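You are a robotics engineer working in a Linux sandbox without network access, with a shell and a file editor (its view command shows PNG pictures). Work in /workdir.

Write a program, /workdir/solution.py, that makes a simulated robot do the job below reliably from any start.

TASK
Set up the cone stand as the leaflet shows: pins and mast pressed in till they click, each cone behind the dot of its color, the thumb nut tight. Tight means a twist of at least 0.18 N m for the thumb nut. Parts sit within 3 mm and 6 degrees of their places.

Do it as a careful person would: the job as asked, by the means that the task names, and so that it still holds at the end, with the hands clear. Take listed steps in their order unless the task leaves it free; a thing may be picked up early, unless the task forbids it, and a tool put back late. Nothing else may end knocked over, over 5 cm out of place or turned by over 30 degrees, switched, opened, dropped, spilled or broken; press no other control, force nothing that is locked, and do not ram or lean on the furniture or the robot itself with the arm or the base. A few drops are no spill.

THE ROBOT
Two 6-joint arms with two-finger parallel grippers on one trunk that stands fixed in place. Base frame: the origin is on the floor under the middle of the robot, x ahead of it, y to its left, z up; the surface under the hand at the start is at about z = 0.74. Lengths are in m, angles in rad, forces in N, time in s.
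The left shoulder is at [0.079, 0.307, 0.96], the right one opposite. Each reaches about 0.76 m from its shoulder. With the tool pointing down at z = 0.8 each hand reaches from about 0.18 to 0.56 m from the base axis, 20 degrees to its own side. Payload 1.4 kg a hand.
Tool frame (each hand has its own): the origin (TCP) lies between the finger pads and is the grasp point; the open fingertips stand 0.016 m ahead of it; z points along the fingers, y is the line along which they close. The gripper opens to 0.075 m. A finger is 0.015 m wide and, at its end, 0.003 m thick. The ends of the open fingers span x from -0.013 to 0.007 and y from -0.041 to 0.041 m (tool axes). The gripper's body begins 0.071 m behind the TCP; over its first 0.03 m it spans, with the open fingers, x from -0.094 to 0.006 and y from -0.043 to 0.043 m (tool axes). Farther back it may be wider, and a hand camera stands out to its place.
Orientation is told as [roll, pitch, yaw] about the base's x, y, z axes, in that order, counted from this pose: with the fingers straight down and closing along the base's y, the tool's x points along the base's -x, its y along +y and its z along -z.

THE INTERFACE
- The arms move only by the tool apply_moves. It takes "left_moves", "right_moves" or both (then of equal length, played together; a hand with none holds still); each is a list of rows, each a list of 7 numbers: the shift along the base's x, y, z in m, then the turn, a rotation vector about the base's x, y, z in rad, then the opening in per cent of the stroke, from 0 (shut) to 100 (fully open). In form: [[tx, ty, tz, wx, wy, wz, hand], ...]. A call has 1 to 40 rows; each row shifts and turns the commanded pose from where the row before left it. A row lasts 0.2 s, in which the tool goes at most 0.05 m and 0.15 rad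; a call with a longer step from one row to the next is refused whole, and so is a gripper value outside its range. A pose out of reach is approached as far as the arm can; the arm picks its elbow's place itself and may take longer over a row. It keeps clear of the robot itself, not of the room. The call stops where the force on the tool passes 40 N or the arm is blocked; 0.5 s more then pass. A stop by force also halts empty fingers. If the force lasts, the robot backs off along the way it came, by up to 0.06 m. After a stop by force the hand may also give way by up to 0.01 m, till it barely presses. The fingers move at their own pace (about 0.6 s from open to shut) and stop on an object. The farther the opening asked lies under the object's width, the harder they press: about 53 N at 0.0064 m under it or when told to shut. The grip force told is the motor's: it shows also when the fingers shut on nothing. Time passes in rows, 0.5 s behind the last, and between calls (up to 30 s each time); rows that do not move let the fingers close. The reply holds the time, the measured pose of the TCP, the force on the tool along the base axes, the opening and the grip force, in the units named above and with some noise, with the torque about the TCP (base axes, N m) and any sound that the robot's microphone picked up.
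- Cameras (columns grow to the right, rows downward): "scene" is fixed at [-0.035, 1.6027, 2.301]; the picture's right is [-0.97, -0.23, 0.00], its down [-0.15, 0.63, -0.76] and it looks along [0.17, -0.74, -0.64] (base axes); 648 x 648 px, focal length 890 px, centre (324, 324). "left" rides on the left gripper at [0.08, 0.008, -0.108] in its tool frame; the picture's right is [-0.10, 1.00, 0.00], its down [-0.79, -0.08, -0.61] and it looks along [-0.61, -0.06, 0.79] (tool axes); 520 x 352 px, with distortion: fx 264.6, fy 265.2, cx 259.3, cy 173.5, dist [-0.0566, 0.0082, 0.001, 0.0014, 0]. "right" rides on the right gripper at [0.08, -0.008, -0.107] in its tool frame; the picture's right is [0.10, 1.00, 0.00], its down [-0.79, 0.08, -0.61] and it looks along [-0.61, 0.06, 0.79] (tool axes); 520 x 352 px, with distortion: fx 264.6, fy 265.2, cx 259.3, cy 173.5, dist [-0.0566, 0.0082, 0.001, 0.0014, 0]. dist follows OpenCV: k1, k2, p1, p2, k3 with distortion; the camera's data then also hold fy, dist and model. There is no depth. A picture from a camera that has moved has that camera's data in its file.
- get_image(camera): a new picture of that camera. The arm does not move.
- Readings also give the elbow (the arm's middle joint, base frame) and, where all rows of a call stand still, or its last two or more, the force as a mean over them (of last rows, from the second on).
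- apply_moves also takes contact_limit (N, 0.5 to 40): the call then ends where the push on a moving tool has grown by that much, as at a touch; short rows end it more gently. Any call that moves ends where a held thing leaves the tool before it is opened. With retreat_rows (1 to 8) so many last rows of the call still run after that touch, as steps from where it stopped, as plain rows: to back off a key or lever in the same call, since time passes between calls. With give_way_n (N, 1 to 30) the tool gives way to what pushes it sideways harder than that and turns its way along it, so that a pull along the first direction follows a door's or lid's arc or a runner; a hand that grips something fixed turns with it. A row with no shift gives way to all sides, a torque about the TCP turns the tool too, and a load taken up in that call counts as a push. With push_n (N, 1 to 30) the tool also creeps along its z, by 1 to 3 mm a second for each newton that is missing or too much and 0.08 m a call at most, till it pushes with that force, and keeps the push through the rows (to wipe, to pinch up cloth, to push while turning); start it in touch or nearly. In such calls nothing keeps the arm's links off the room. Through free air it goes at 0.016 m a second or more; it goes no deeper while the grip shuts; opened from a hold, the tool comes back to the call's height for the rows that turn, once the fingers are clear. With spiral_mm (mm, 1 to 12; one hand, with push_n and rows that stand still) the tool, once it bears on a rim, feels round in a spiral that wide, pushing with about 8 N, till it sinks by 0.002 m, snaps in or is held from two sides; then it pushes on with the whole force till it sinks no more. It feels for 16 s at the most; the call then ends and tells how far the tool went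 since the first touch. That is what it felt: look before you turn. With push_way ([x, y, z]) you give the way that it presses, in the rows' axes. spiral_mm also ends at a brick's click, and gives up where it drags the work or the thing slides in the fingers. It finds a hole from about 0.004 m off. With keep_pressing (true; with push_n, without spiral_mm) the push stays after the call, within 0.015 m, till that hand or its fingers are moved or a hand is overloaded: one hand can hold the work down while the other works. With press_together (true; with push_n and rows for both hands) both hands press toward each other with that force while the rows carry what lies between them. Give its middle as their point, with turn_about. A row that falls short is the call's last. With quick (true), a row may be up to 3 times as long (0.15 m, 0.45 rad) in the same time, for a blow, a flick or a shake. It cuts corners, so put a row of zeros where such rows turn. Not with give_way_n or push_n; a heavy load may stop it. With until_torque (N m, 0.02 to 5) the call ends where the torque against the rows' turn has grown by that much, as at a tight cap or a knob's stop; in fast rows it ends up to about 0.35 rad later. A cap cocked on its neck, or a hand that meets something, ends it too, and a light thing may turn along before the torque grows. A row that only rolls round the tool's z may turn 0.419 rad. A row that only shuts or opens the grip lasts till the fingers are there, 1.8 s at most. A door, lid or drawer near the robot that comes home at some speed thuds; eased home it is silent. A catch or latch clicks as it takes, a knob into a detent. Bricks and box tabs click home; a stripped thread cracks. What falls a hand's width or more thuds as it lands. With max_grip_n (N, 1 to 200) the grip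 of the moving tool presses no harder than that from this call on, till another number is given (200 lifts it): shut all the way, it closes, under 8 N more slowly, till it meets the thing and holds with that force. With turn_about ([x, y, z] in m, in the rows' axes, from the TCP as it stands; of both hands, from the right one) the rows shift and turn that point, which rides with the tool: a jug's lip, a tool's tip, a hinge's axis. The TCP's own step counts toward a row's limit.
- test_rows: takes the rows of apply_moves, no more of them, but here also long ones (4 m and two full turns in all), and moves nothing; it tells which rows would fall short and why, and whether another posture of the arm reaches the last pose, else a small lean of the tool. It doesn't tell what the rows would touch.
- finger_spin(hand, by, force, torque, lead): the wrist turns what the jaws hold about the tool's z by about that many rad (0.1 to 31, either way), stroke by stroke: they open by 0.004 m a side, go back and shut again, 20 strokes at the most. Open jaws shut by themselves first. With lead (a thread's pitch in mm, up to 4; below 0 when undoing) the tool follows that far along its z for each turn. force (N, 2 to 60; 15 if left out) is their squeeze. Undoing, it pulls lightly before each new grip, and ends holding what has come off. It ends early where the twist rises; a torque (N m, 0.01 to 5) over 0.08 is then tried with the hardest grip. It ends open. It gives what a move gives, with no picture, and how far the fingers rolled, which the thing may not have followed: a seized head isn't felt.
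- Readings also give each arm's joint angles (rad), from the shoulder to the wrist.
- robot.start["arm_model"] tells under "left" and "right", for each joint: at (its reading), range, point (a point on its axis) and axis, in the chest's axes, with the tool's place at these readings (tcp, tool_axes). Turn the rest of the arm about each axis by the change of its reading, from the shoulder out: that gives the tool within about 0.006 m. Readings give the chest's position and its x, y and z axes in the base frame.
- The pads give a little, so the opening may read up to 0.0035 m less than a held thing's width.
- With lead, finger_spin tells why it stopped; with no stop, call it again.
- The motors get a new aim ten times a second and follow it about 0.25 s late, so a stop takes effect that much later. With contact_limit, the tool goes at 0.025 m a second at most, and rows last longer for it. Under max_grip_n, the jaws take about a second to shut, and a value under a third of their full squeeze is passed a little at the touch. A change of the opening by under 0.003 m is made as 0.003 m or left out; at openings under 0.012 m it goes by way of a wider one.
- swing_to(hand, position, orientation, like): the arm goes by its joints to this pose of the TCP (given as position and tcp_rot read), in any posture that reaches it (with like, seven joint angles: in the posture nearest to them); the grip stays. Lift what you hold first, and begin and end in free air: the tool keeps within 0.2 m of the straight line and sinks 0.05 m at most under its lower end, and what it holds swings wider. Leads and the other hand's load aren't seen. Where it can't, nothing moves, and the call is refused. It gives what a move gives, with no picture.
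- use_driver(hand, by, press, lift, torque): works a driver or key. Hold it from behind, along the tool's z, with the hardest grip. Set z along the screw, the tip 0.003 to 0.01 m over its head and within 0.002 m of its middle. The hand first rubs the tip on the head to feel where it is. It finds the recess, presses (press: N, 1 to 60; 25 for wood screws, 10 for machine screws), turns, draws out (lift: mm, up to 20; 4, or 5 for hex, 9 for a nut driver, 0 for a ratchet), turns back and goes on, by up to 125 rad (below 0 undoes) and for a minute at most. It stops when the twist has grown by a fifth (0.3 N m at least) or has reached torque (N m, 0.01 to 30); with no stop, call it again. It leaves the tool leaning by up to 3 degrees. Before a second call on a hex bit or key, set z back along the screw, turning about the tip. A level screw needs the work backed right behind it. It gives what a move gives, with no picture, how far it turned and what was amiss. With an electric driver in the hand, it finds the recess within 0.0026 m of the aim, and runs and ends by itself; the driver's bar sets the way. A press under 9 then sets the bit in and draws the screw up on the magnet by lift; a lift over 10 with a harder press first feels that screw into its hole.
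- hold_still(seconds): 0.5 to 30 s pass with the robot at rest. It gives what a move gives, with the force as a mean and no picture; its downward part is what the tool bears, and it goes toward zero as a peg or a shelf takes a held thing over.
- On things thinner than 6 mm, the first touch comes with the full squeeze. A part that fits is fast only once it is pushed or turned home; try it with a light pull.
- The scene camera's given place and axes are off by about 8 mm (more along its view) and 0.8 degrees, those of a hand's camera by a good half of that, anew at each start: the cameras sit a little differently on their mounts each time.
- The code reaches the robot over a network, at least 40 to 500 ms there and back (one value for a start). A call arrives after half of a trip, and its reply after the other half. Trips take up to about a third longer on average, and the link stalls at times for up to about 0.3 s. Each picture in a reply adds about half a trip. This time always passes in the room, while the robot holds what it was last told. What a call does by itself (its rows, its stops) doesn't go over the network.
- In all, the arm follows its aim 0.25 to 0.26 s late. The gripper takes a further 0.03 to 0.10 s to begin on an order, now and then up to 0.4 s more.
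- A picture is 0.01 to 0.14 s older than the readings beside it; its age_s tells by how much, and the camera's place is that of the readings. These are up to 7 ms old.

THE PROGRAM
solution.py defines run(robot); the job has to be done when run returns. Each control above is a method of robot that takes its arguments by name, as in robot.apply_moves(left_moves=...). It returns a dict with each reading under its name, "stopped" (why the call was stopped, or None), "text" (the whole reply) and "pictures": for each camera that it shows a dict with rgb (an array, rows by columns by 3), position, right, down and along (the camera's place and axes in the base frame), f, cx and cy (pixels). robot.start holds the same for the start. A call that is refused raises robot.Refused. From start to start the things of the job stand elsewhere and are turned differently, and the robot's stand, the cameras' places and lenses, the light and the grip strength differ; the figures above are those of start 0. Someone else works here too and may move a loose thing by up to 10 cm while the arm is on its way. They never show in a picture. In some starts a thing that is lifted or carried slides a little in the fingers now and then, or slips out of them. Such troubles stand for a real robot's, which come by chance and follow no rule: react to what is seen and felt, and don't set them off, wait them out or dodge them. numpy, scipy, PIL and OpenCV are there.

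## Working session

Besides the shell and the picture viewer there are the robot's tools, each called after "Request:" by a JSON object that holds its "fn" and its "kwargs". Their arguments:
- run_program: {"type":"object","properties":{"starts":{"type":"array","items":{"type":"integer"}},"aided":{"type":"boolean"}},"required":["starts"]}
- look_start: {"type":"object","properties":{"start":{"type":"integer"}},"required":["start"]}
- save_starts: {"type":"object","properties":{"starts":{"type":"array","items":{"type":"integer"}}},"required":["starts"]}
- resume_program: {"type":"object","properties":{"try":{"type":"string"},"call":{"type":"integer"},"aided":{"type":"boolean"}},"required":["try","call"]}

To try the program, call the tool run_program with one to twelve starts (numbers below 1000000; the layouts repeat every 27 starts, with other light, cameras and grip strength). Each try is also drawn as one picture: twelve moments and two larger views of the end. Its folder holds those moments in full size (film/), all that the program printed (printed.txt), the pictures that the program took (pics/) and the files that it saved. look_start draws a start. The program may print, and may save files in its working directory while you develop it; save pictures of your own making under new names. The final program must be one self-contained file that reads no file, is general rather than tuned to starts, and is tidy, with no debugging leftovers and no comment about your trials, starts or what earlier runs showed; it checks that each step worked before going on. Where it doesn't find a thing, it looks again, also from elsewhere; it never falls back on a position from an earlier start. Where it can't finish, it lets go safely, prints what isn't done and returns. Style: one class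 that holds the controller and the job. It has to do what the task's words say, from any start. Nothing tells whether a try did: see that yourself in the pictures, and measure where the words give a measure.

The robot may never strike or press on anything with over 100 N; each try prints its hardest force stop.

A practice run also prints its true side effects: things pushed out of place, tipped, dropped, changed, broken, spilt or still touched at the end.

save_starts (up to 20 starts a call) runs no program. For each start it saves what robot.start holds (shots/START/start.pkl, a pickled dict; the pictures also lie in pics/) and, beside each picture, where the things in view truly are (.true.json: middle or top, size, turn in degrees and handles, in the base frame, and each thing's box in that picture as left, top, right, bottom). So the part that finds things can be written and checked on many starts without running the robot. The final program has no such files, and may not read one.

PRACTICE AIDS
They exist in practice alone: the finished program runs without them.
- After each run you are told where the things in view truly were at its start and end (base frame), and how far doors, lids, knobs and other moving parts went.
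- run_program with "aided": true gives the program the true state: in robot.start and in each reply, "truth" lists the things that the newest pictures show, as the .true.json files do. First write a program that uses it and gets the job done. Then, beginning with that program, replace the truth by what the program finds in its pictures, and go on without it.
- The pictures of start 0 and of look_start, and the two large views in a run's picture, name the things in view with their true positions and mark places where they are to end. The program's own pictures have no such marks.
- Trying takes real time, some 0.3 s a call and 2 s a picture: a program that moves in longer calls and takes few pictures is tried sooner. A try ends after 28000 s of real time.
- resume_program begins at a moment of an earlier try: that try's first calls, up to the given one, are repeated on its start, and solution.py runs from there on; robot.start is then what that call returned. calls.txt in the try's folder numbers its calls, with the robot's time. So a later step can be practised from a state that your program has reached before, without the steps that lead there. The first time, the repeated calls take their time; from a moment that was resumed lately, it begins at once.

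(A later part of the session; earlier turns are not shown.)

```bash
cd /workdir && head -c 29000 src/g_*.py
```

```text
    # ---- taking a part

    def grasp(self, plan):
        """Closes the fingers on a part, which they follow by sight on their way in; returns its grip."""
        part, hand, spec = plan.part, plan.hand, GRIPS[plan.part.kind]
        self.failures.append((hand, self.grasp_pose(part, plan.way)))
        self.park(self.other(hand))
        self.open_to(hand, part.wide)
        self.travel(hand, self.grasp_pose(part, plan.way) @ shift(z=-0.09))
        seen = False
        for back in (0.04, 0.0):
            seen |= self.sight(plan, 0.012)
            if not seen and back == 0:
                raise RuntimeError(f'the {part.kind} does not show ahead of the fingers')
            self.slide(hand, self.grasp_pose(part, plan.way) @ shift(z=-back))
        self.sight(plan, 0.005)
        for _ in range(2):
            goal = self.grasp_pose(part, plan.way)
            if norm(place_of(goal) - place_of(self.tool(hand))) > 2 * MM:
                self.follow(hand, [self.joints_for(hand, goal)] * 2)
        grip = inverse(self.tool(hand)) @ part.frame
        miss = carry(grip, UP * spec.height) - carry(inverse(goal) @ part.frame, UP * spec.height)
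        if abs(miss[1]) > (part.wide - spec.width) / 2 - MM or norm(miss) > 0.012:
            raise RuntimeError(f'the fingers did not get round the {part.kind}')
        self.shut(hand, spec.force)
        if not 0.65 * spec.width < hand.opening < spec.width + 0.007:
            raise RuntimeError(f'the fingers did not close on the {part.kind}')
        self.failures.pop()
        return grip

    def hold(self, plan):
        part, hand = plan.part, plan.hand
        grip = self.grasp(plan)
        part.grip = part.hold = between_pads(part, grip)
        part.holds = [part.hold, shift(y=-carry(grip, UP * GRIPS[part.kind].height)[1]) @ grip]
        part.hand, hand.load, part.doubt, part.origin = hand, part, None, self.tool(hand)

    def take(self, plan):
        """Lifts a part clear of where it stands, and measures how it lies in the fingers."""
        part, hand, lift = plan.part, plan.hand, GRIPS[plan.part.kind].lift
        if plan.ease == 0:
            raise RuntimeError(f'there is no way to take the {part.kind}')
        self.hold(plan)
        part.moves += 1
        start, low, self.clicked = self.tool(hand), part.frame[2, 3], False
        if part.parent is self.rack and not self.draw_out(part, start, (SUNK[part.kind, 'rack'] - 5) * MM):
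            self.bear(hand, start, place_of(part.grip), [0 * UP] * 3)
            self.release(part)
            raise RuntimeError(f'the {part.kind} sticks in the rack')
        part.parent = None
        self.slide(hand, shift(z=lift) @ start, 0.007)
        self.measure(part)
        risen = part.frame[2, 3] - low
        if risen < lift - 7 * MM:
            self.slide(hand, shift(z=lift - risen) @ self.tool(hand), 0.007)

    def draw_out(self, part, start, rise):
        """Draws a part up in short steps, so that the rack stays down if it sticks; tells whether it came."""
        hand, stalls, point = part.hand, 0, place_of(part.grip)
        while stalls < 5:
            before = self.tool(hand)[2, 3] - start[2, 3]
            if before > rise:
                return True
            self.bear(hand, shift(z=before + 0.009) @ start, point, [0.3 * stalls * UP] * (5 if stalls else 2), 0.8 * stalls)
            stalls += self.tool(hand)[2, 3] - start[2, 3] < before + 0.003
            self.note('    draw', stalls, (place_of(self.tool(hand)) - place_of(start)) * 1000, turn_of(self.tool(hand) @ inverse(start)) / DEG)
        return False

    def sight(self, plan, reach):
        """Makes sure by a picture that the part has not moved and the grasp has room; tells whether the part shows."""
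        part, shot = plan.part, self.look(plan.hand)
        loose = part.parent in (None, self.rack)
        base = None if loose else self.see_base(shot)
        self.check_surroundings(shot)
        there = base is not None or self.relocate(part, shot, reach)
        if base is not None:
            part.frame = base @ inverse(self.base.frame) @ part.frame
        if there is False and (loose or reach > 0.01):
            if loose:
                self.forget(part)
            raise RuntimeError(f'the {part.kind} is not where it was')
        if self.taking(plan.hand, part, plan.way, *self.surroundings(part), BARELY) == 0:
            raise RuntimeError(f'there is no room to take the {part.kind} that way')
        return bool(there)

    # ---- setting a part down

    def deliver(self, part, place):
        """Carries a held part to its place, fits it there and lets go."""
        hand = part.hand
        self.park(self.other(hand))
        angle = self.best_turn(part, place)
        hovers = [self.seated(part, place, angle, place.entry + rise) for rise in (0.035, 0.022, HOVER)]
        self.travel(hand, next((tool for tool in hovers if joint_room(self.joints(hand, tool)) > 0.04), hovers[-1]))
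        self.insert(part, place, angle)
        self.finish(part, place, firm=False)

    def best_turn(self, part, place):
        """The angle at which a held part goes to its place with the most room and in the best view."""
        eases, turns = self.settings(part.hand, part, part.grip, place), []
        low, high = self.widest_stroke(eases) if part is self.nut else (0, 0)
        if high > low:
            return (low + high) / 2 * DEG
        for angle in sorted(eases, key=eases.get, reverse=True):
            if eases[angle] > 0.75 * max(eases.values()) and all(abs(wrap(angle - other, 360)) > 40 for other in turns):
                turns.append(angle)
        if len(turns) < 2 or not place.lookouts:
            return max(eases, key=eases.get) * DEG
        return DEG * max(turns[:3], key=lambda angle: eases[angle] + self.lookouts(
            part, place, self.seated(part, place, angle * DEG))[1])

    def refit(self, part):
        """Takes a firm hold of a part that is in its place but not yet home, and brings it home."""
        place = part.place
        if part.refits >= 4:
            raise RuntimeError(f'the {part.kind} does not go home')
        self.hold(self.firm_plan(part))
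        part.refits += 1
        if part is self.nut:    # should it need another hold, that is to be a different one
            self.failures.append((part.hand, self.tool(part.hand)))
        if not place.free:
            self.insert(part, place, min(np.multiply(GRIPS[part.kind].turns, DEG),
                                         key=lambda angle: abs(wrap(angle - self.angle(part, place)))))
        self.finish(part, place, firm=True)

    @staticmethod
    def seated(part, place, angle, height=0.0, peck=(0, 0, 0)):
        """The tool's pose with a held part turned by an angle, at a height above its seat."""
        return shift(*peck[:2], height) @ place_frame(place) @ spin(angle + peck[2]) @ inverse(part.grip)

    def height(self, part, place):
        """How far a held part is above its seat."""
        return (self.tool(part.hand) @ part.grip)[2, 3] - place_frame(place)[2, 3]

    def angle(self, part, place):
        """How far a held part is turned against its seat."""
        return heading(inverse(place_frame(place)) @ self.tool(part.hand) @ part.grip)

    def astray(self, part, place):
        """Whether a held part is too far to the side to be in its place."""
        return norm((self.tool(part.hand) @ part.grip)[:2, 3] - place_frame(place)[:2, 3]) > 2 * MM + 2 * place.slack

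    def insert(self, part, place, angle):
        """Lines a held part up with its place and lowers it, again and again till it is in."""
        part.place = part.parent = None
        lookouts, _ = self.lookouts(part, place, self.seated(part, place, angle))
        self.measure(part, place, lookouts)
        for attempt, peck in enumerate(PECKS):
            if attempt % 3 == 0 or self.astray(part, place):
                self.line_up(part, place, angle, peck, lookouts)
            elif self.height(part, place) > place.entry - 4 * MM:
                self.hover(part, place, angle, peck)
            self.work_down(part, place, self.seated(part, place, angle, 0.0, peck))
            if place.parent is None:
                return
            self.measure(part, place, lookouts)
            if self.clicked or self.height(part, place) < place.deep and not self.astray(part, place):
                part.place = None if place.parent is self.rack else place
                return
        raise RuntimeError(f'the {part.kind} does not go in')

    def misfit(self, part, place, angle, peck):
        """How far a held part is from hovering just above where it will touch; up to 1 is near enough."""
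        miss = gap(self.seated(part, place, angle, place.entry + 3 * MM, peck) @ part.grip, self.tool(part.hand) @ part.grip)
        return max(norm(miss[:2]) / place.slack, abs(miss[2]) / (3 * MM), norm(miss[3:]) / (1.5 * DEG))

    def hover(self, part, place, angle, peck):
        """Brings a held part, by the readings, to just above where it will touch."""
        hand, wanted = part.hand, self.seated(part, place, angle, place.entry + 3 * MM, peck)
        if norm(gap(wanted, self.tool(hand))[:2]) > 0.03 and self.height(part, place) > place.entry:
            self.travel(hand, shift(z=HOVER) @ wanted)
        for again in range(4):
            self.stroke(hand, wanted)
            self.note('    stroke', gap(wanted @ part.grip, self.tool(hand) @ part.grip) * ((1000,) * 3 + (57,) * 3), 'sag', hand.sag * 1000, 'lag', hand.lag * 1000)
            if self.misfit(part, place, angle, peck) < 1 + again / 4:
                return

    def line_up(self, part, place, angle, peck, lookouts):
        """Brings a held part, by sight, to just above where it will touch."""
        for attempt in range(4):
            self.hover(part, place, angle, peck)
            self.measure(part, place, lookouts, 2)
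            if self.misfit(part, place, angle, peck) < 1.8 + attempt / 3:
                return

    def work_down(self, part, place, goal):
        """Lowers a part as far as it goes, shaking or scrubbing it where it sticks."""
        stalls = 0
        for _ in range(20):
            before = self.height(part, place)
            inside = before < place.entry - 0.005
            aim = max(before - (0.025 if inside and place.slack > 0.8 * MM else 0.008), place.free - 3 * MM)
            if inside and stalls % 2:
                self.scrub(part, shift(z=aim) @ goal, 0.7 * (stalls - 1))
            else:
                self.press(part, shift(z=aim) @ goal, [1.5 * stalls] * (6 if stalls else 3), 0.8 * stalls)
            now = self.height(part, place)
            stalls = 0 if now < (before + aim) / 2 - MM else stalls + 1
            if now < place.free + 0.5 * MM or stalls > (1 if now > place.entry - 3 * MM else 3) or (
                    stalls and self.astray(part, place)):
                return

    def press(self, part, goal, forces, wiggle=0.0, quick=False):
        """Pushes a held part down, with one force a row."""
        return self.bear(part.hand, goal, place_of(part.grip), [-UP * force for force in forces], wiggle, quick)

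    def scrub(self, part, goal, force):
        """Presses a held part lightly down while the hand twists it to and fro and bears round its sides."""
        hand, frame, path, pushes = part.hand, goal @ part.grip, [], []
        for k in range(1, 17):
            side = 1.3 * math.sin(math.pi * k / 16) * np.array([math.cos(1.2 * k), math.sin(1.2 * k), 0])
            path.append(self.joints_for(hand, frame @ spin(4.5 * DEG * math.sin(math.pi * k / 4)) @ inverse(part.grip)))
            pushes.append(lead_for(hand.side, path[-1], place_of(frame), side - UP * force))
        self.follow(hand, path, pushes)

    def finish(self, part, place, firm):
        """Fastens a part that is in, lets go and checks it.  Only a firm hold is strained to its limit."""
        hand = part.hand
        if part.place is not None and part.kind == self.unfitted()[0].kind:
            part.done = not place.free or (self.screw_down if part is self.nut else self.press_home)(part, place, firm)
        self.release(part, place)
        self.confirm(part, hand)

    def press_home(self, part, place, firm):
        """Presses harder and harder, and tells whether the part has clicked home."""
        goal = self.seated(part, place, self.angle(part, place))
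        most = (0.26 if firm else 0.19) / self.softness(part.hand, goal, place_of(place_frame(place)))
        for peak in (15, 21, 27, 32, 37, 42):
            if peak > most or self.clicked:
                break
            if self.press(part, goal, peak * PULSE, quick=peak > 25) == OUT_OF_REACH:
                self.failures.append((part.hand, goal))
                break
        if firm and not self.clicked:
            self.measure(part, place, self.lookouts(part, place, goal)[0])
            return part.refits > 2 and abs(self.height(part, place)) < 1.5 * MM
        return self.clicked

    def screw_down(self, nut, place, firm):
        """Turns the nut clockwise, stroke by stroke, till it stands fast from the start of a stroke."""
        hand, spec, force, resisted = nut.hand, GRIPS['nut'], GRIPS['nut'].force, False
        low, high = np.multiply(self.widest_stroke(self.settings(hand, nut, nut.grip, place)), DEG)
        if high - low < (10 if firm else 85) * DEG:
            return False
        middle, marks = (low + high) / 2, np.linspace(high - 15 * DEG, low, math.ceil((high - low) / (40 * DEG) + 0.6))
        at = middle + wrap(self.angle(nut, place) - middle)
        height = nut.seat[2, 3] - place.seat[2, 3] if firm else place.free
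        nut.grip = pose(UP * spec.ahead, nut.grip[:3, :3]) @ shift(z=-spec.height)

        def astray():
            return norm(gap(self.seated(nut, place, at, max(height, NUT_CLEAR)), self.tool(hand))[:3])

        def swing(end, push=None):
            """Turns the hand about the stud, clear of the bar; returns the twist that it reads at the end."""
            nonlocal at
            if hand.adrift or astray() > 0.01:
                raise RuntimeError('the hand has strayed from the nut')
            tools = [self.seated(nut, place, angle, max(height, NUT_CLEAR))
                     for angle in np.linspace(at, end, int(abs(end - at) / 0.135) + 2)]
            path, stud = [self.joints_for(hand, tool) for tool in tools[1:] + tools[-1:]], place_of(place_frame(place))
            self.follow(hand, path, None if push is None else [lead_for(hand.side, q, stud, -UP * push) for q in path])
            lag = turn_of(self.tool(hand) @ inverse(tools[-1]))[2]
            self.note(f'    swing {at/DEG:.0f}->{end/DEG:.0f} h {height*1000:.1f} Tz {hand.torque[2]:.2f} lag {lag:.3f} open {hand.opening*1000:.1f} F {force:.0f}', (place_of(self.tool(hand)) - place_of(tools[-1])) * 1000)
            at = end
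            return (hand.torque[2] + lag * JOINT_STIFFNESS[5]) / 2

        def go_back():
            self.open_to(hand, spec.width + 0.013)
            for _ in range(3):
                swing(high)
                if astray() < 2.5 * MM:
                    break

        self.park(self.other(hand))
        self.lodge(nut, place, height)
        go_back()
        idle = {mark: swing(mark, 0.0) for mark in marks}
        for stroke in range(int(10 * 2 * math.pi / (high - low)) + 10):
            go_back()
            self.shut(hand, force)
            for mark in marks if height < 1.3 * PITCH or resisted or stroke == 0 else marks[-1:]:
                fall = PITCH * (at - mark) / (2 * math.pi)
                twist = swing(mark, 3.0 if height > place.free - PITCH else 0.0) - idle[mark]
                if twist > STIFF:
                    break
                height = max(0.0, height - fall)
                self.lodge(nut, place, height)
            if resisted and twist > TIGHT and mark == marks[0]:
                return True
            resisted = twist > STIFF
            if height < PITCH or resisted:    # the grip is made as hard as the twist needs, and no harder
                force = max(36, min(60, force * (1.2 if (resisted or height == 0) and twist < 1.2 * TIGHT else 1)))
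        return False

    def release(self, part, place=None):
        """Lets go of a part at a place, or where it sits, and backs off."""
        hand, place = part.hand, place or part.place or new_place(part.kind, part.parent, part.seat)
        rest = self.height(part, place) if part.parent is None else part.seat[2, 3] - place.seat[2, 3]
        self.open_to(hand, max(hand.opening, GRIPS[part.kind].width) + 0.014)
        part.hand = hand.load = None
        self.lodge(part, place, np.clip(rest, 0, place.free) * (not part.done))
        self.slide(hand, self.tool(hand) @ shift(z=-0.05))

    def confirm(self, part, hand):
        """Checks by sight that a part has stayed where it was put."""
        shots = [self.look(hand)]
        if part.place is None:
            tipped = part is self.bar and tilt_of(part.frame) > 30 * DEG
            if tipped or not self.relocate(part, shots[0], 0.008):
                self.forget(part)
            return
        shots.append(self.look(self.other(hand)))
        for shot in shots:
            self.see_base(shot)
        for shot in shots:
            self.mark_gripper(shot)
        fit = self.fit_against_stand(part, part.frame, spread(MM, MM, 3 * MM, 0.02, 0.02, 0.04), shots, outline_of(part))
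        self.note('confirm', part.kind, np.round(fit.shares, 2).tolist(), fit.step * ((1000,) * 3 + (57,) * 3))
        if max(fit.shares) < 0.35 and not self.relocate(part, shots[0], 0.008):
            self.forget(part)
            raise RuntimeError(f'the {part.kind} has not stayed in its place')
        unsure = fit.step[2] > 2.2 * MM or part is self.nut and max(fit.shares) < 0.5
        if part.done and part.kind not in RACK_SEATS and unsure and part.refits < 2 + (part is self.nut):
            part.done = False
            self.lodge(part, part.place, max(0.0, fit.step[2]))

    # ---- bringing the base within reach

    def base_goal(self):
        """Where the base can be pulled to, between the trays and on the table; None if it may stay."""
        start = self.base.frame
        rim = frame_lines(0 * UP, *BASE_HALF, (16, 8))[:, :3]
        trays = cv2.dilate(np.uint8(self.tray), square(7))
        near = self.depth - 0.7 * max(0.0, -0.06 - start[1, 3])    # the left arm has to reach its socket
        for pull in np.arange(start[0, 3] - near, 0.039, -0.005):
            for side in (0.0, 0.007, -0.007, 0.014, -0.014, 0.021, -0.021):
                goal = shift(-pull, side) @ start
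                swept = np.vstack([carry(shift(-pull * share, side * share) @ start, rim) for share in (0.4, 0.7, 1)])
                front = carry(goal, line((-0.048, -0.13, 0), (-0.048, 0.13, 0), 20)[:, :3])
                if not on_map(trays, swept).any() and on_map(self.bare, front).mean() > 0.8:
                    return goal
        return None

    def bring_base_near(self):
        """Pulls the base toward the robot if the arms could not reach over its mast."""
        while self.pulls < 4 and (goal := self.base_goal()) is not None:
            swept = [block(frame, *BASE_HALF, 0.0, TABLE, TABLE + 0.1)
                     for frame in (goal, shift(*(place_of(goal) + place_of(self.base.frame)) / 2) @ spin(heading(goal)))]
            loose = [part for part in self.parts if part.kind in ('holder', 'cone', 'bar', 'nut') and not part.place
                     and clearance(balls_at(part.frame, BALLS[part.kind]), swept) < 0.008]
            if loose:
                plan = self.spare_plan(loose[0], [], swept)
                if plan is None:
                    self.pulls += 4
                    return
                self.take(plan)
                self.deliver(plan.part, plan.place)
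                self.find_lost()
            else:
                self.pull_base(goal)

    def pull_base(self, goal):
        handles = [self.socket] * (not self.mast.place) + [part for part in self.parts if part.done and part.kind in ('pin', 'mast')]
        move, plans = goal @ inverse(self.base.frame), []
        for handle in handles:
            for (name, *_), (ease, way) in self.takings(handle).items():
                hand = self.hands[name == 'right']
                if ease > 0 and joint_room(self.joints(hand, move @ self.grasp_pose(handle, way))) > 0.05:
                    plans.append(Record(part=handle, hand=hand, way=way, ease=ease - 3 * abs(handle.seat[1, 3])))
        if not plans:
            self.pulls += 4
            return
        plan = max(plans, key=lambda plan: plan.ease)
        hand, before = plan.hand, self.base.frame
        self.grasp(plan)
        self.pulls += 1
        if norm(gap(before, self.base.frame)[:2]) < 0.01:
            start = self.tool(hand)
            self.drag(hand, move @ start)
            self.state[-3:-1] += (place_of(self.tool(hand)) - place_of(start))[:2]
            self.put(self.base, on_table(*self.state[-3:]))
        self.open_to(hand, plan.part.wide)
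        self.slide(hand, self.tool(hand) @ shift(z=-0.06))
        self.seek_base(hand)

    def drag(self, hand, goal):
        """Takes the tool to a pose level with it, by tugs as hard as what it holds needs."""
        force, way = 10.0, unit((place_of(goal) - place_of(self.tool(hand))) * (1, 1, 0))
        for _ in range(16):
            rest = (place_of(goal) - place_of(self.tool(hand))) @ way
            if rest < 0.008 or force > 30:
                return
            step = min(rest, 0.024)
            self.bear(hand, pose((step - rest) * way) @ goal, 0 * UP, np.outer(PULSE, force * way))
            moved = rest - (place_of(goal) - place_of(self.tool(hand))) @ way
            self.note(f'    drag {force:.0f} rest {rest*1000:.1f} moved {moved*1000:.1f}', gap(goal, self.tool(hand)) * ((1000,) * 3 + (57,) * 3), hand.force)
            force += max(0.0, 4 * (0.8 - moved / step))

    # ---- the job

    def all_places(self):
        places = [new_place('mast', self.base, pose(SOCKET - UP * 0.024), 24, 5, 15, 2, 0.6),
                  new_place('bar', self.mast, shift(z=0.162), 28, 0, 2.8, 2, 0.6),
                  new_place('nut', self.bar, shift(z=0.016), 12, 6.5, 9.2, 1, 0.6)]
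        for hole, colour in zip(HOLES, self.colours):
            places += [new_place('pin', self.base, pose(hole - UP * 0.012), 12, 4, 8, 1, 0.6),
                       new_place('holder', self.base, pose(hole), 70, 0, 3, 1, 1.0),
                       new_place('cone', self.base, pose(hole + UP * 0.0035), 66, 0, 3, 1, 1.5, colour)]
        return places

    def free_places(self, kind):
        return [place for place in self.places
                if place.kind == kind and all(part.place is not place for part in self.parts)]

    def unfitted(self):
        """The parts that are not yet home, in the leaflet's order."""
        return [part for kind in ORDER for part in self.parts if part.kind == kind and not part.done]

    def fit_next(self):
        """Fits one more part, or moves one to where it can be taken better."""
        self.find_lost()
        kind, self.least = self.unfitted()[0].kind, ROOMY
        parts, places = [part for part in self.unfitted() if part.kind == kind], self.free_places(kind)
        held = next((hand.load for hand in self.hands if hand.load), None)
        if held is None:
            self.bring_base_near()
            for part in parts:
                if part.place:
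                    self.refit(part)
                    return
            plan = self.best_move(parts, places)
            if plan.ease == 0:
                self.least = BARELY
                plan = self.best_move(parts, places)
            behind = carry(inverse(self.base.frame), plan.part.middle)[0] - BASE_HALF[0]
            if plan.ease == 0 and plan.part.fallen and 0 < behind < 0.04:    # the base is to make room
                self.depth, self.pulls = self.base.frame[0, 3] - 0.042, 2
            self.take(plan)
            held, places = plan.part, [plan.place]
        elif held is self.mast:
            places = self.free_places('mast')
        options = [(max(self.settings(held.hand, held, held.grip, place).values()), place) for place in places
                   if place.kind == held.kind and (place.parent is None or place.colour == held.colour)]
        ease, place = max(options, key=lambda option: option[0], default=(0, None))
        self.deliver(held, place if ease > 0 else self.spare_place(held))

    def check_hold(self, hand):
        """Raises if the hand's load has left the fingers."""
        part = hand.load
        if part is not None and hand.order == 0 and hand.opening < 0.6 * GRIPS[part.kind].width:
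            if part.place or part.parent:
                self.release(part)
            else:
                part.frame, part.hand, hand.load = self.tool(hand) @ part.grip, None, None
                self.forget(part)
            raise RuntimeError(f'the {part.kind} has left the fingers')

    def recover(self):
        """Frees both hands from whatever they touch, and looks for the base."""
        for hand in sorted(self.hands, key=lambda hand: hand.load is not None):
            self.stay(hand, 2)
            self.check_hold(hand)
            if hand.load and (hand.load.place or hand.load.parent):
                self.release(hand.load)
            tool, room_at = self.tool(hand), self.gauge(hand)
            if hand.load is not None:
                ways = [shift(z=rise) @ tool for rise in (0.08, 0.05, 0.03)]
            else:
                self.open_to(hand, max(hand.opening + 0.012, 0.02))
                ways = [tool @ shift(z=-back) for back in (0.06, 0.03)]
            ways = [way for way in ways if joint_room(q := self.joints(hand, way)) > 0.02 and room_at(q) > room_at(hand.q)]
            if ways and room_at(hand.q) < 0.02:
                self.slide(hand, ways[0], 0.007)
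            if hand.load is None:
                self.park(hand)
        self.seek_base(min(self.hands, key=lambda hand: hand.load is not None))

    def persist(self, step):
        """Does a step; if it fails, recovers and does it again."""
        for attempt in range(ATTEMPTS):
            try:
                if attempt:
                    self.recover()
                return step()
            except Exception as trouble:
                print(f'Trouble: {trouble}.')
        raise RuntimeError('a step keeps failing')

    def let_go(self):
        """Sets down what is held and takes both hands clear."""
        for hand in self.hands:
            if hand.load is not None:
                self.deliver(hand.load, self.spare_place(hand.load))
        for hand in self.hands:
            self.park(hand)

    def run(self):
        try:
            self.survey()
            for _ in range(40):
                if self.unfitted():
                    self.persist(self.fit_next)
        except RuntimeError as trouble:
            print(f'Giving up: {trouble}.')
        try:
            self.persist(self.let_go)
        except RuntimeError:
            print('The hands could not be cleared.')
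        missing = [part.kind for part in self.unfitted()]
        print('Not fitted: ' + ', '.join(missing) if missing else 'The cone stand is set up.')


def run(robot):
    ConeStand(robot).run()
```

```bash
cd /workdir && tail -c +29001 src/g_*.py; cat dev.py; cat x7.py; cat x8.py; cat off.py
```

```text
import pickle, time, traceback, os, sys
np.set_printoptions(precision=1, suppress=True, linewidth=250)
RESUME = {}; STOP = None; LIMIT = 2800; MAX_TROUBLES = 10
class Logged:
    def __init__(s, robot): s.r = robot; s.start = robot.start; s.Refused = robot.Refused; s.n = 0; s.first = 0; s.truth = robot.start.get('truth'); s.t = 0; s.calls = []; s.out = open('log.txt', 'w', buffering=1)
    def say(s, *a): print(f'[{s.n} t{s.t:.0f}]', *a, file=s.out)
    def __getattr__(s, name):
        def call(**k):
            s.n += 1
            if s.t > LIMIT: raise Stop
            r = getattr(s.r, name)(**k)
            if r.get('truth'): s.truth = r['truth']
            s.t = r.get('time_s', s.t)
            extra = [l for l in r['text'].split('\n') if l and not l.startswith(('time_s', 'left_', 'right_', 'chest', 'stops so far')) and 'joints allow' not in l]
            if extra and name != 'get_image': s.say('   >>', ' | '.join(extra)[:300])
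            s.calls.append((s.n, name, {a: b for a, b in r.items() if a.startswith(('left_', 'right_', 'time'))}))
            return r
        return call
def show(f): return 'None' if f is None else f'{place_of(f)*1000} yaw {heading(f)/DEG:.1f} tilt {tilt_of(f)/DEG:.1f}'
KINDS = {'spool pin': 'pin', 'square mast': 'mast', 'cone holder': 'holder', 'thread guide bar': 'bar', 'thumb nut': 'nut'}
class Stop(BaseException): pass
class Dev(ConeStand):
    def __init__(s, robot):
        s.shots = []; s.jpegs = []; s.tag = ''; s.resumed = False; s.troubles = []; s.count = 0; s.bt = None
        if len(robot.start.get('pictures', ())) == 3: super().__init__(Logged(robot))
        else:
            s.robot = Logged(robot); t = round(robot.start['time_s'], 1)
            path = min(RESUME, key=lambda p: abs(s.load(p)['time'] - t)); s.__dict__.update(s.load(path)); s.robot.n = s.robot.first = s.calls; s.resumed = True
    def load(s, path):
        class U(pickle.Unpickler):
            def find_class(u, m, n): return Part if n == 'Part' else super().find_class(m, n)
        return U(open(path, 'rb')).load()
    def note(s, *a): s.robot.say(*a)
    def state_copy(s): return [dict(kind=p.kind, colour=p.colour, frame=p.frame, seat=p.seat, parent=p.parent and s.parts.index(p.parent), hand=p.hand and p.hand.name, grip=p.grip, hold=p.hold, doubt=p.doubt, done=p.done, place=next((k for k, q in enumerate(s.places) if q is p.place), None)) for p in s.parts]
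    def look(s, hand):
        shot = super().look(hand); o = s.other(hand)
        s.shots.append(dict(n=s.robot.n, file=s.robot.n + 1 - s.robot.first, tag=sys._getframe(1).f_code.co_name + ' ' + s.tag, hand=hand.name, q=hand.q, opening=hand.opening, state=s.state.copy(), mount=hand.mount, mounts=[h.mount for h in s.hands], camera=shot.camera,
            tool=s.tool(hand), other=s.tool(o), oq=o.q, oo=o.opening, f=shot.focal, c=shot.centre, lens=shot.lens, truth=s.robot.truth, parts=s.state_copy(), cream=hand.cream))
        s.jpegs.append(cv2.imencode('.jpg', shot.rgb[..., ::-1], [cv2.IMWRITE_JPEG_QUALITY, 96, cv2.IMWRITE_JPEG_SAMPLING_FACTOR, cv2.IMWRITE_JPEG_SAMPLING_FACTOR_444])[1])
        b = [t for t in s.robot.truth or () if 'stand base' in t['name']]
        if b: s.bt = shift(*b[0]['centre'][:2], TABLE) @ spin((b[0]['yaw'] + 90) * DEG)
        return shot
    def error(s, part):
        if not s.robot.truth or s.bt is None or part.frame is None: return ''
        mid = carry(s.bt @ inverse(s.base.frame) @ part.frame, UP * SHAPES[part.kind][-1][-1] * MM / 2)
        c = [t for t in s.robot.truth if ('cone' if t['name'].endswith('thread cone') else KINDS.get(t['name'])) == part.kind]
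        if not c: return ''
        t = min(c, key=lambda t: norm(mid - t['centre']))
        return f"ERR {(mid - t['centre']) * 1000} tilt {tilt_of(part.frame)/DEG:.1f}/{t['tilt']}"
    def survey(s):
        if s.resumed: return
        s.tag = 'survey'; super().survey(); s.note('base', show(s.base.frame), s.colours)
        for p in s.parts: s.note(' ', p.kind, p.colour or '', show(p.frame))
    def persist(s, step, *a):
        s.count += 1; s.checkpoint(f'{s.count:02d}_' + (s.unfitted()[0].kind if s.unfitted() else 'end'))
        if STOP and STOP(s, a): raise Stop
        def logged(*a):
            try: return step(*a)
            except Exception as e:
                s.note('TROUBLE', repr(e), [f'{f.name}:{f.lineno}' for f in traceback.extract_tb(e.__traceback__)][1:]); s.troubles.append(e)
                if len(s.troubles) >= MAX_TROUBLES: raise Stop
                raise
        return super().persist(logged, *a)
    def recover(s):
        s.note('recover'); s.tag = 'recover'
        try: super().recover()
        except Exception as e:
            s.note('TROUBLE', repr(e), [f'{f.name}:{f.lineno}' for f in traceback.extract_tb(e.__traceback__)][1:]); raise
    def grasp(s, plan):
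        s.tag = plan.part.kind; w = plan.way
        s.note('GRASP', plan.part.kind, plan.part.colour or '', plan.hand.name, f'az {w.azimuth/DEG:.0f} lean {w.lean/DEG:.0f} follow {w.follow} roll {w.roll/DEG:.0f} past {w.past*1000:.0f} ease {plan.ease:.2f}', show(plan.part.frame))
        g = super().grasp(plan); s.note(f'  shut {plan.hand.opening*1000:.1f}'); return g
    def fit_resting(s, part, shots, reach):
        fit = super().fit_resting(part, shots, reach)
        if s.tag != 'survey' and sys._getframe(1).f_code.co_name != 'confirm':
            s.note('  fit', sys._getframe(2).f_code.co_name, part.kind, fit and f'{fit.share:.2f} d {(place_of(fit.frame) - place_of(part.frame)) * 1000} z {fit.frame[2,3]*1000:.1f} tilt {tilt_of(fit.frame)/DEG:.1f}')
        return fit
    def deliver(s, part, place):
        s.note('DELIVER', part.kind, place.parent and place.parent.kind, show(place_frame(place))); s.place = place; super().deliver(part, place)
    def scrub(s, part, goal, force):
        super().scrub(part, goal, force); f = s.tool(part.hand) @ part.grip
        s.note(f'  press scrub {force:.1f} at', (place_of(f) - place_of(place_frame(s.place))) * 1000, 'rot', gap(goal @ part.grip, f)[3:] / DEG)
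    def measure(s, part, place=None, lookouts=(), most=1):
        super().measure(part, place, lookouts, most)
        if place: s.note('    at', gap(place_frame(s.place), part.frame)[:3] * 1000, s.error(part))
    def press(s, part, goal, forces, wiggle=0.0, quick=False):
        hand = part.hand
        try: return super().press(part, goal, forces, wiggle, quick)
        finally:
            f = s.tool(hand) @ part.grip; g = gap(goal @ part.grip, f)
            s.note(f'  press {max(forces):.0f} w{wiggle:.1f} aim {((goal @ part.grip)[2,3] - place_frame(s.place)[2,3])*1000:.1f} at', (place_of(f) - place_of(place_frame(s.place))) * 1000, 'rot', g[3:] / DEG, 'F', hand.force)
    def lookouts(s, part, place, seated):
        o = super().lookouts(part, place, seated); w = s.other(part.hand)
        s.note('  lookouts', [(place_of(t @ w.mount) - carry(place_frame(place), UP * place.entry)) * 1000 for t in o[0]], round(o[1], 2)); return o
    def confirm(s, part, hand):
        super().confirm(part, hand); s.note('  placed', part.done, s.error(part))
    def refit(s, part):
        s.note('REFIT', part.kind); s.place = part.place; super().refit(part)
    def softness(s, *a):
        v = super().softness(*a)
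        if sys._getframe(1).f_code.co_name == 'press_home': s.note(f'  softness {v*1000:.1f}')
        return v
    def pull_base(s, goal):
        s.note('PULL', show(s.base.frame), '->', show(goal)); super().pull_base(goal); s.note('  base', show(s.base.frame))
    def checkpoint(s, name):
        s.calls = s.robot.n; s.time = s.robot.t
        d = {k: v for k, v in s.__dict__.items() if k not in ('robot', 'shots', 'resumed', 'jpegs')}; samples = [h.sample for h in s.hands]
        for h in s.hands: h.sample = Record(camera=h.sample.camera, hidden=h.sample.hidden, focal=h.sample.focal, centre=h.sample.centre, lens=h.sample.lens)
        open(f'cp_{name}.pkl', 'wb').write(dumps(d)); s.note('checkpoint', name, 'call', s.robot.n, f'cpu {time.process_time():.0f}')
    def save(s):
        pickle.dump(dict(shots=s.shots, calls=s.robot.calls), open('log.pkl', 'wb'))
        for k in range(0, len(s.jpegs), 200): pickle.dump(s.jpegs[k:k + 200], open(f'jpegs{k // 200}.pkl', 'wb'))
import types
sys.modules['partmod'] = types.ModuleType('partmod'); sys.modules['partmod'].Part = Part; Part.__module__ = 'partmod'
dumps = pickle.dumps
def run(robot):
    s = Dev(robot)
    try: s.run()
    except Stop: pass
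    except Exception as e: print('CRASH', repr(e)); s.note('CRASH', traceback.format_exc())
    finally: s.save()

# drop experiment: parts are let go on their way, then the table is photographed
def run(robot):
    s = Dev(robot); rng = np.random.default_rng(int(abs(robot.start['left_position'][0]) * 1e4) + int(robot.start['pictures']['left']['rgb'][::50, ::50].sum()))
    try:
        s.survey(); s.checkpoint('00_start')
        for kind in ('cone', 'cone', 'pin', 'pin', 'mast', 'bar'):
            try:
                if kind == 'bar': s.mast.parent = None; s.put(s.mast, place_frame(s.places[0]))
                parts = [p for p in s.parts if p.kind == kind and p.frame is not None]; part = parts[rng.integers(len(parts))]
                place = [q for q in s.free_places(kind) if q.colour == part.colour]; place = place[rng.integers(len(place))]
                plan = s.next_plan([part], [place])
                if plan.ease == 0: s.note('no plan', kind); continue
                s.take(plan); hand = plan.hand; angle = max((e := s.settings(hand, part, part.grip, place)), key=e.get) * DEG
                def apply(hand, rows, aim, **o):
                    k = int(rng.uniform(0.05, 0.75) * len(rows)); s.note('DROP', kind, k, len(rows)); hand.order = 100.0; hand.load = part.hand = None; s.forget(part); del s.apply
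                    return s.apply(hand, rows[:k] + [r[:6] + [100.0] for r in rows[k:]], aim, **o)
                s.apply = apply
                s.travel(hand, s.seated(part, place, angle, place.entry + 0.035))
                s.stay(hand, 5); s.park(hand)
            except RuntimeError as e:
                s.note('TROUBLE', repr(e)); s.__dict__.pop('apply', None)
                try: s.recover()
                except RuntimeError: pass
        s.mast.frame = None; s.tag = 'search'; s.checkpoint('01_fallen')
        for hand in s.hands:
            s.park(s.other(hand))
            for view in HIGH_VIEWS + MORE_VIEWS: s.high_view(hand, *view)
        s.park(hand); s.checkpoint('02_seen')
    except Exception as e: print('CRASH', repr(e)); s.note('CRASH', traceback.format_exc())
    finally: s.save()

# recovery experiment: one cone, the mast and the bar are let go early on their way
LIMIT = 4200; MAX_TROUBLES = 18
class Dropper(Dev):
    def apply(s, hand, rows, aims, **o):
        part = hand.load
        if part and s.pending.get(part.kind, 0) and sys._getframe(3).f_code.co_name == 'travel' and sys._getframe(4).f_code.co_name == 'deliver':
            s.pending[part.kind] -= 1
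            if not s.pending[part.kind]:
                k = int(min(len(rows), s.rng.integers(2, 9))); s.note('DROP', part.kind, k, len(rows))
                super().apply(hand, rows[:k - 1] + [rows[k - 1][:6] + [100.0]], aims[:k + 1], **o)
                super().apply(hand, [[0.0] * 7] * 3, [hand.aim]); return 'dropped'
        return super().apply(hand, rows, aims, **o)
    def find_lost(s):
        lost = s.lost(); super().find_lost()
        if s.places:
            for p in lost: s.note('FOUND', p.kind, show(p.frame), p.parent and p.parent.kind, s.error(p))
def run(robot):
    s = Dropper(robot); s.rng = np.random.default_rng(int(robot.start['pictures']['left']['rgb'][::50, ::50].sum()))
    s.pending = {'cone': int(s.rng.integers(1, 5)), 'mast': int(s.rng.random() < 0.6), 'bar': 1, 'nut': int(s.rng.random() < 0.3), 'holder': int(s.rng.integers(1, 5)) * int(s.rng.random() < 0.3), 'pin': int(s.rng.integers(1, 5)) * int(s.rng.random() < 0.25)}
    s.note('pending', s.pending)
    try: s.run()
    except Stop: pass
    except Exception as e: print('CRASH', repr(e)); s.note('CRASH', traceback.format_exc())
    finally: s.save()
import pickle,json,glob,sys,time,__main__
import os;_src=''.join(open(f).read() for f in sorted(glob.glob('/workdir/src/[a-z]_*.py')));open(f'/workdir/v/all{os.getpid()}','w').write(_src);os.replace(f'/workdir/v/all{os.getpid()}','/workdir/v/all.py');exec(compile(_src,'/workdir/v/all.py','exec'))
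from shots import load
from mont import mont
np.set_printoptions(precision=1, suppress=True, linewidth=170)
def show(f): return f'{place_of(f)*1000} yaw {heading(f)/DEG:.1f} tilt {tilt_of(f)/DEG:.1f}'
def wide(x): return x.copy() if len(x)==39 else np.r_[x[:15],0,0,0,x[15:30],0,0,0,x[30:]]
def widen(s):
    if len(s.state)==33:
        s.state=wide(s.state);k=np.r_[0:15,18:33,36:39];d=np.eye(39)*1e-12;d[np.ix_(k,k)]=s.doubt;s.doubt=d
        for i,h in enumerate(s.hands): h.span=slice(18*i,18*i+18)
def stand(run):
    class R: start=pickle.load(open(f'shots/{int(run.split("start")[1])%27}/start.pkl','rb'))
    return ConeStand(R)
def toshot(s,r,keep=False):
    h=s.hands[r['hand']=='right']
    if not keep: s.state=wide(r['state']); h.mount=r['mount']
    h.q=r['q'];h.opening=r['opening']
    sh=make_shot(dict(rgb=r['rgb'],f=r['f'][0],fy=r['f'][1],cx=r['c'][0],cy=r['c'][1],dist=r['lens']),np.eye(4));sh.hand=h;sh.q=r['q'];sh.opening=r['opening'];o=s.other(h);oq=r.get('oq');oq=s.joints(o,r['other']) if oq is None else oq;o.q=oq;o.opening=r.get('oo',.075);sh.other=(o,oq,o.opening);s.mark_gripper(sh);sh.rec=r
    return sh
def draw(sh,items,sc=2,crop=None,hidden=None):
    m=cv2.resize(sh.rgb[...,::-1].copy(),None,fx=sc,fy=sc,interpolation=cv2.INTER_CUBIC)
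    for frame,outline,col in items:
        _,px,_,_=trace(sh,frame,outline)
        for p,v in zip(px,in_view(sh,px,hidden)):
            if v: cv2.circle(m,tuple(np.int32((p+.5)*sc-.5+.5)),1,col,-1) if sc>2.5 else m.__setitem__((int((p[1]+.5)*sc),int((p[0]+.5)*sc)),col)
    if crop is not None:
        u,v,r=crop;M=np.float32([[1,0,-(u-r)*sc],[0,1,-(v-r)*sc]]).round();m=cv2.warpAffine(m,M,(int(2*r*sc),int(2*r*sc)))
    return m
KINDS = {'spool pin': 'pin', 'square mast': 'mast', 'cone holder': 'holder', 'thread guide bar': 'bar', 'thumb nut': 'nut'}
def tparts(truth):
    out=[]
    for t in truth or ():
        kind='cone' if t['name'].endswith('thread cone') else KINDS.get(t['name'])
        if kind:
            p=Part(kind,t['name'].split()[0] if kind=='cone' else None);p.frame=shift(*t['centre'])@spin((t['yaw']+90)*DEG)@shift(z=-t['size'][2]/2);p.tilt=t['tilt'];out.append(p)
    return out
def residuals(sh,frame,outline,hidden=None,reach=3):
    pts,px,n,sd=trace(sh,frame,outline);o,c=find_edges(sh,px,n,sd,reach);v=in_view(sh,px,hidden)&(c>.08)
    d=carry(inverse(sh.camera),pts)[:,2]
    return carry(inverse(frame),pts)[v]*1000,(o*d/265*1000)[v],(n)[v]
import os
def survey_runs(): return [r for r in sorted(os.listdir('runs')) if r[:3] in('017','018','019') and os.path.getsize(f'runs/{r}/log.pkl')>3e6]
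def load_survey(run,tags=('first','high','survey')):
    s=stand(run);L=load(run)['shots'];last=[r for r in L if r['tag']=='low'][0]
    s.state=wide(last['state']);s.colours=['yellow','green','red','blue'];s.put(s.base,on_table(*s.state[-3:]))
    for r in L: s.hands[r['hand']=='right'].mount=r['mount']
    shots=[toshot(s,r,True) for r in L if r['tag'] in tags]
    for h in s.hands: h.cream=np.median([np.median(sample(sh.smooth,px)[in_view(sh,px)],0) for sh in shots if sh.hand is h for px in[project(sh,carry(s.base.frame,PLAIN))] if in_view(sh,px).sum()>8],0)
    T={}
    for r in L:
        for t in r['truth']: T[t['name'],tuple(np.round(t['centre'][:2],2))]=t
    b=[t for t in T.values() if 'stand base' in t['name']][0]
    G=s.base.frame@inverse(shift(*b['centre'][:2],TABLE)@spin((b['yaw']+90)*DEG))
    P=tparts(T.values())
    for p in P: p.frame=G@p.frame
    return s,shots,P
def true_things(k):
    T={}
    for c in('scene','left','right'):
        for th in json.load(open(f'shots/{k}/pics/000_{c}.true.json'))['things']: T[(th['name'],tuple(th['centre']))]=th
    return list(T.values())
def true_stand(k):
    s=stand(f'start{k}');T=true_things(k);P=tparts(T);s.colours=['yellow','green','red','blue'];s.ceiling=TRAY;s.places=s.all_places();s.rims=[floor(.7)]
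    b=[t for t in T if 'stand base' in t['name']][0];s.put(s.base,shift(*b['centre'][:2],TABLE)@spin((b['yaw']+90)*DEG))
    pins=sorted([place_of(p.frame) for p in P if p.kind=='pin'],key=lambda p:p[1]);d=pins[-1]-pins[0]
    s.put(s.rack,shift(*np.mean(pins,0)[:2],TRAY)@spin(math.atan2(-d[0],d[1])))
    for p in s.lost():
        c=[q for q in P if q.kind==p.kind and q.colour==p.colour]
        if c: P.remove(c[0]);f=c[0].frame;s.put(p,f@spin(wrap(heading(f),math.pi)-heading(f)))
        else: s.parts.remove(p)
    for h in s.hands: h.q=s.joints(h,hand_pose((0.24,-0.45*h.side,1.03),-0.6*h.side,20*DEG));h.aim=h.read=s.tool(h)
    return s
def load_sv(k):
    s=stand(f'start{k}');s.__dict__.update(pickle.load(open(f'v/sv_start{k}.pkl','rb')));widen(s);s.block=s.parts[3];s.ceiling=TRAY;s.places=s.all_places();s.rims=s.rims or [floor(.7)]
    for p in s.parts: p.place=None;p.refits=0;p.moves=0
    for h in s.hands: h.q=s.joints(h,hand_pose((0.24,-0.45*h.side,1.03),-0.6*h.side,20*DEG));h.aim=h.read=s.tool(h)
    return s
def topmap(s,sc=1):
    m=np.zeros(s.bare.shape+(3,),np.uint8);m[s.bare]=(90,140,170);m[s.tray]=(150,120,100)
    pts=np.c_[CELLS.reshape(-1,2)]
    for b in s.blocks():
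        x,y,yaw,hx,hy,r,lo,hi=b;d=pts-(x,y)
        ins=np.hypot(np.maximum(abs(d@(math.cos(yaw),math.sin(yaw)))-hx,0),np.maximum(abs(d@(-math.sin(yaw),math.cos(yaw)))-hy,0))<=r
        ins=ins.reshape(m.shape[:2]);m[ins]=m[ins]*.4+np.array((255,255,255) if hi<.77 and hy>.14 else (0,0,200))*.6
    return cv2.resize(m[::-1,::-1],None,fx=sc,fy=sc,interpolation=cv2.INTER_NEAREST)
__main__.Part=Part
import types
sys.modules['partmod']=types.ModuleType('partmod');sys.modules['partmod'].Part=Part
def from_cp(path):  # noqa
    s=stand(path.split('/')[1]);s.__dict__.update(pickle.load(open(path,'rb')));widen(s);s.block=s.parts[3];s.failures=getattr(s,"failures",[]);s.levels=np.where(s.tray,TRAY,TABLE);[p.__dict__.setdefault("origin",None) for p in s.parts];return s
def at_shot(s,r):
    s.state=wide(r['state'])
    for h,m in zip(s.hands,r['mounts']): h.mount=m;h.load=None
    for p,d in zip(s.parts,r['parts']):
        p.frame,p.seat,p.grip,p.done=d['frame'],d['seat'],d['grip'],d['done'];p.hold=d.get('hold',p.grip);p.doubt=d.get("doubt");p.parent=None if d['parent'] is None else s.parts[d['parent']]
        p.hand=d['hand'] and s.hands[d['hand']=='right']
        if p.hand: p.hand.load=p
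    sh=toshot(s,r);sh.hand.cream=r['cream'];return sh
```

```bash
cd /workdir && cat t59.py; echo ------; cat t60.py; echo -----; ls runs | tail -30; ls runs/035_start179 | head -40
```

```text
from off import *
def state(run,n):
    L=load(run)['shots'];cps=sorted(glob.glob(f'runs/{run}/cp_*'));s=from_cp([c for c in cps if 'mast' in c][0])
    at_shot(s,[r for r in L if r['n']>n][0])
    for h in s.hands: h.q=s.joints(h,rest_pose(h.side));h.opening=.075
    return s
def best(s,p):
    T=s.takings(p,True);k=max(T,key=lambda k:T[k][0]);w=T[k][1]
    return f'{sum(v[0]>0 for v in T.values())} styles, best {k} {T[k][0]:.2f}'+(f' roll {w.roll/DEG:.0f}' if w else '')
if __name__=='__main__':
  for run,n in [('035_start163',634),('035_start167',613),('035_start171',676),('035_start172',594)]:
    s=state(run,n);s.least=BARELY;p=s.mast;print(run,show(p.frame),'axis',p.frame[:3,2]*10,'base',show(s.base.frame),'grip at',carry(p.frame,UP*.14)*1000)
    print('  as is',best(s,p))
    GRIPS['mast'].wide=.024;print('  narrow',best(s,p))
    c=s.clutter;s.clutter=[];print('  narrow, no leaflet',best(s,p));s.clutter=c
    parts=s.parts;s.parts=[p];print('  narrow, no parts',best(s,p));s.clutter=[];print('  narrow, nothing',best(s,p));s.parts=parts;s.clutter=c
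    for h in (.02,.05,.085,.115,.158):
        GRIPS['mast'].height=h;print('  narrow, height',h,best(s,p))
    GRIPS['mast'].height=.14;GRIPS['mast'].wide=.038
------
from off import *
run='035_start179';L=load(run)['shots'];s=from_cp(sorted(glob.glob(f'runs/{run}/cp_*'))[0]);ims=[]
for r in L:
    if r['n'] in (88,91,93,96,98):
        sh=at_shot(s,r);c=np.array([.373,-.205,.757]);ims.append(draw(sh,[],4,(*project(sh,c),55)))
r=[r for r in L if r['n']<77 and r['tag'].startswith('sight')][0];sh=at_shot(s,r);ims.append(draw(sh,[],4,(*project(sh,carry(s.bar.frame,UP*.016)),55)))
mont(ims,'v/a.png',3)
-----
034_start148
034_start149
034_start150
034_start154
034_start157
034_start161
035_start162
035_start163
035_start166
035_start167
035_start169
035_start170
035_start171
035_start172
035_start174
035_start178
035_start179
035_start183
036_start193
036_start194
036_start196
036_start197
036_start198
036_start199
036_start201
036_start205
036_start206
036_start207
036_start209
036_start210
calls.txt
cp_01_pin.pkl
cp_02_pin.pkl
film
film.png
jpegs0.pkl
log.pkl
log.txt
pics
printed.txt
solution.py
```

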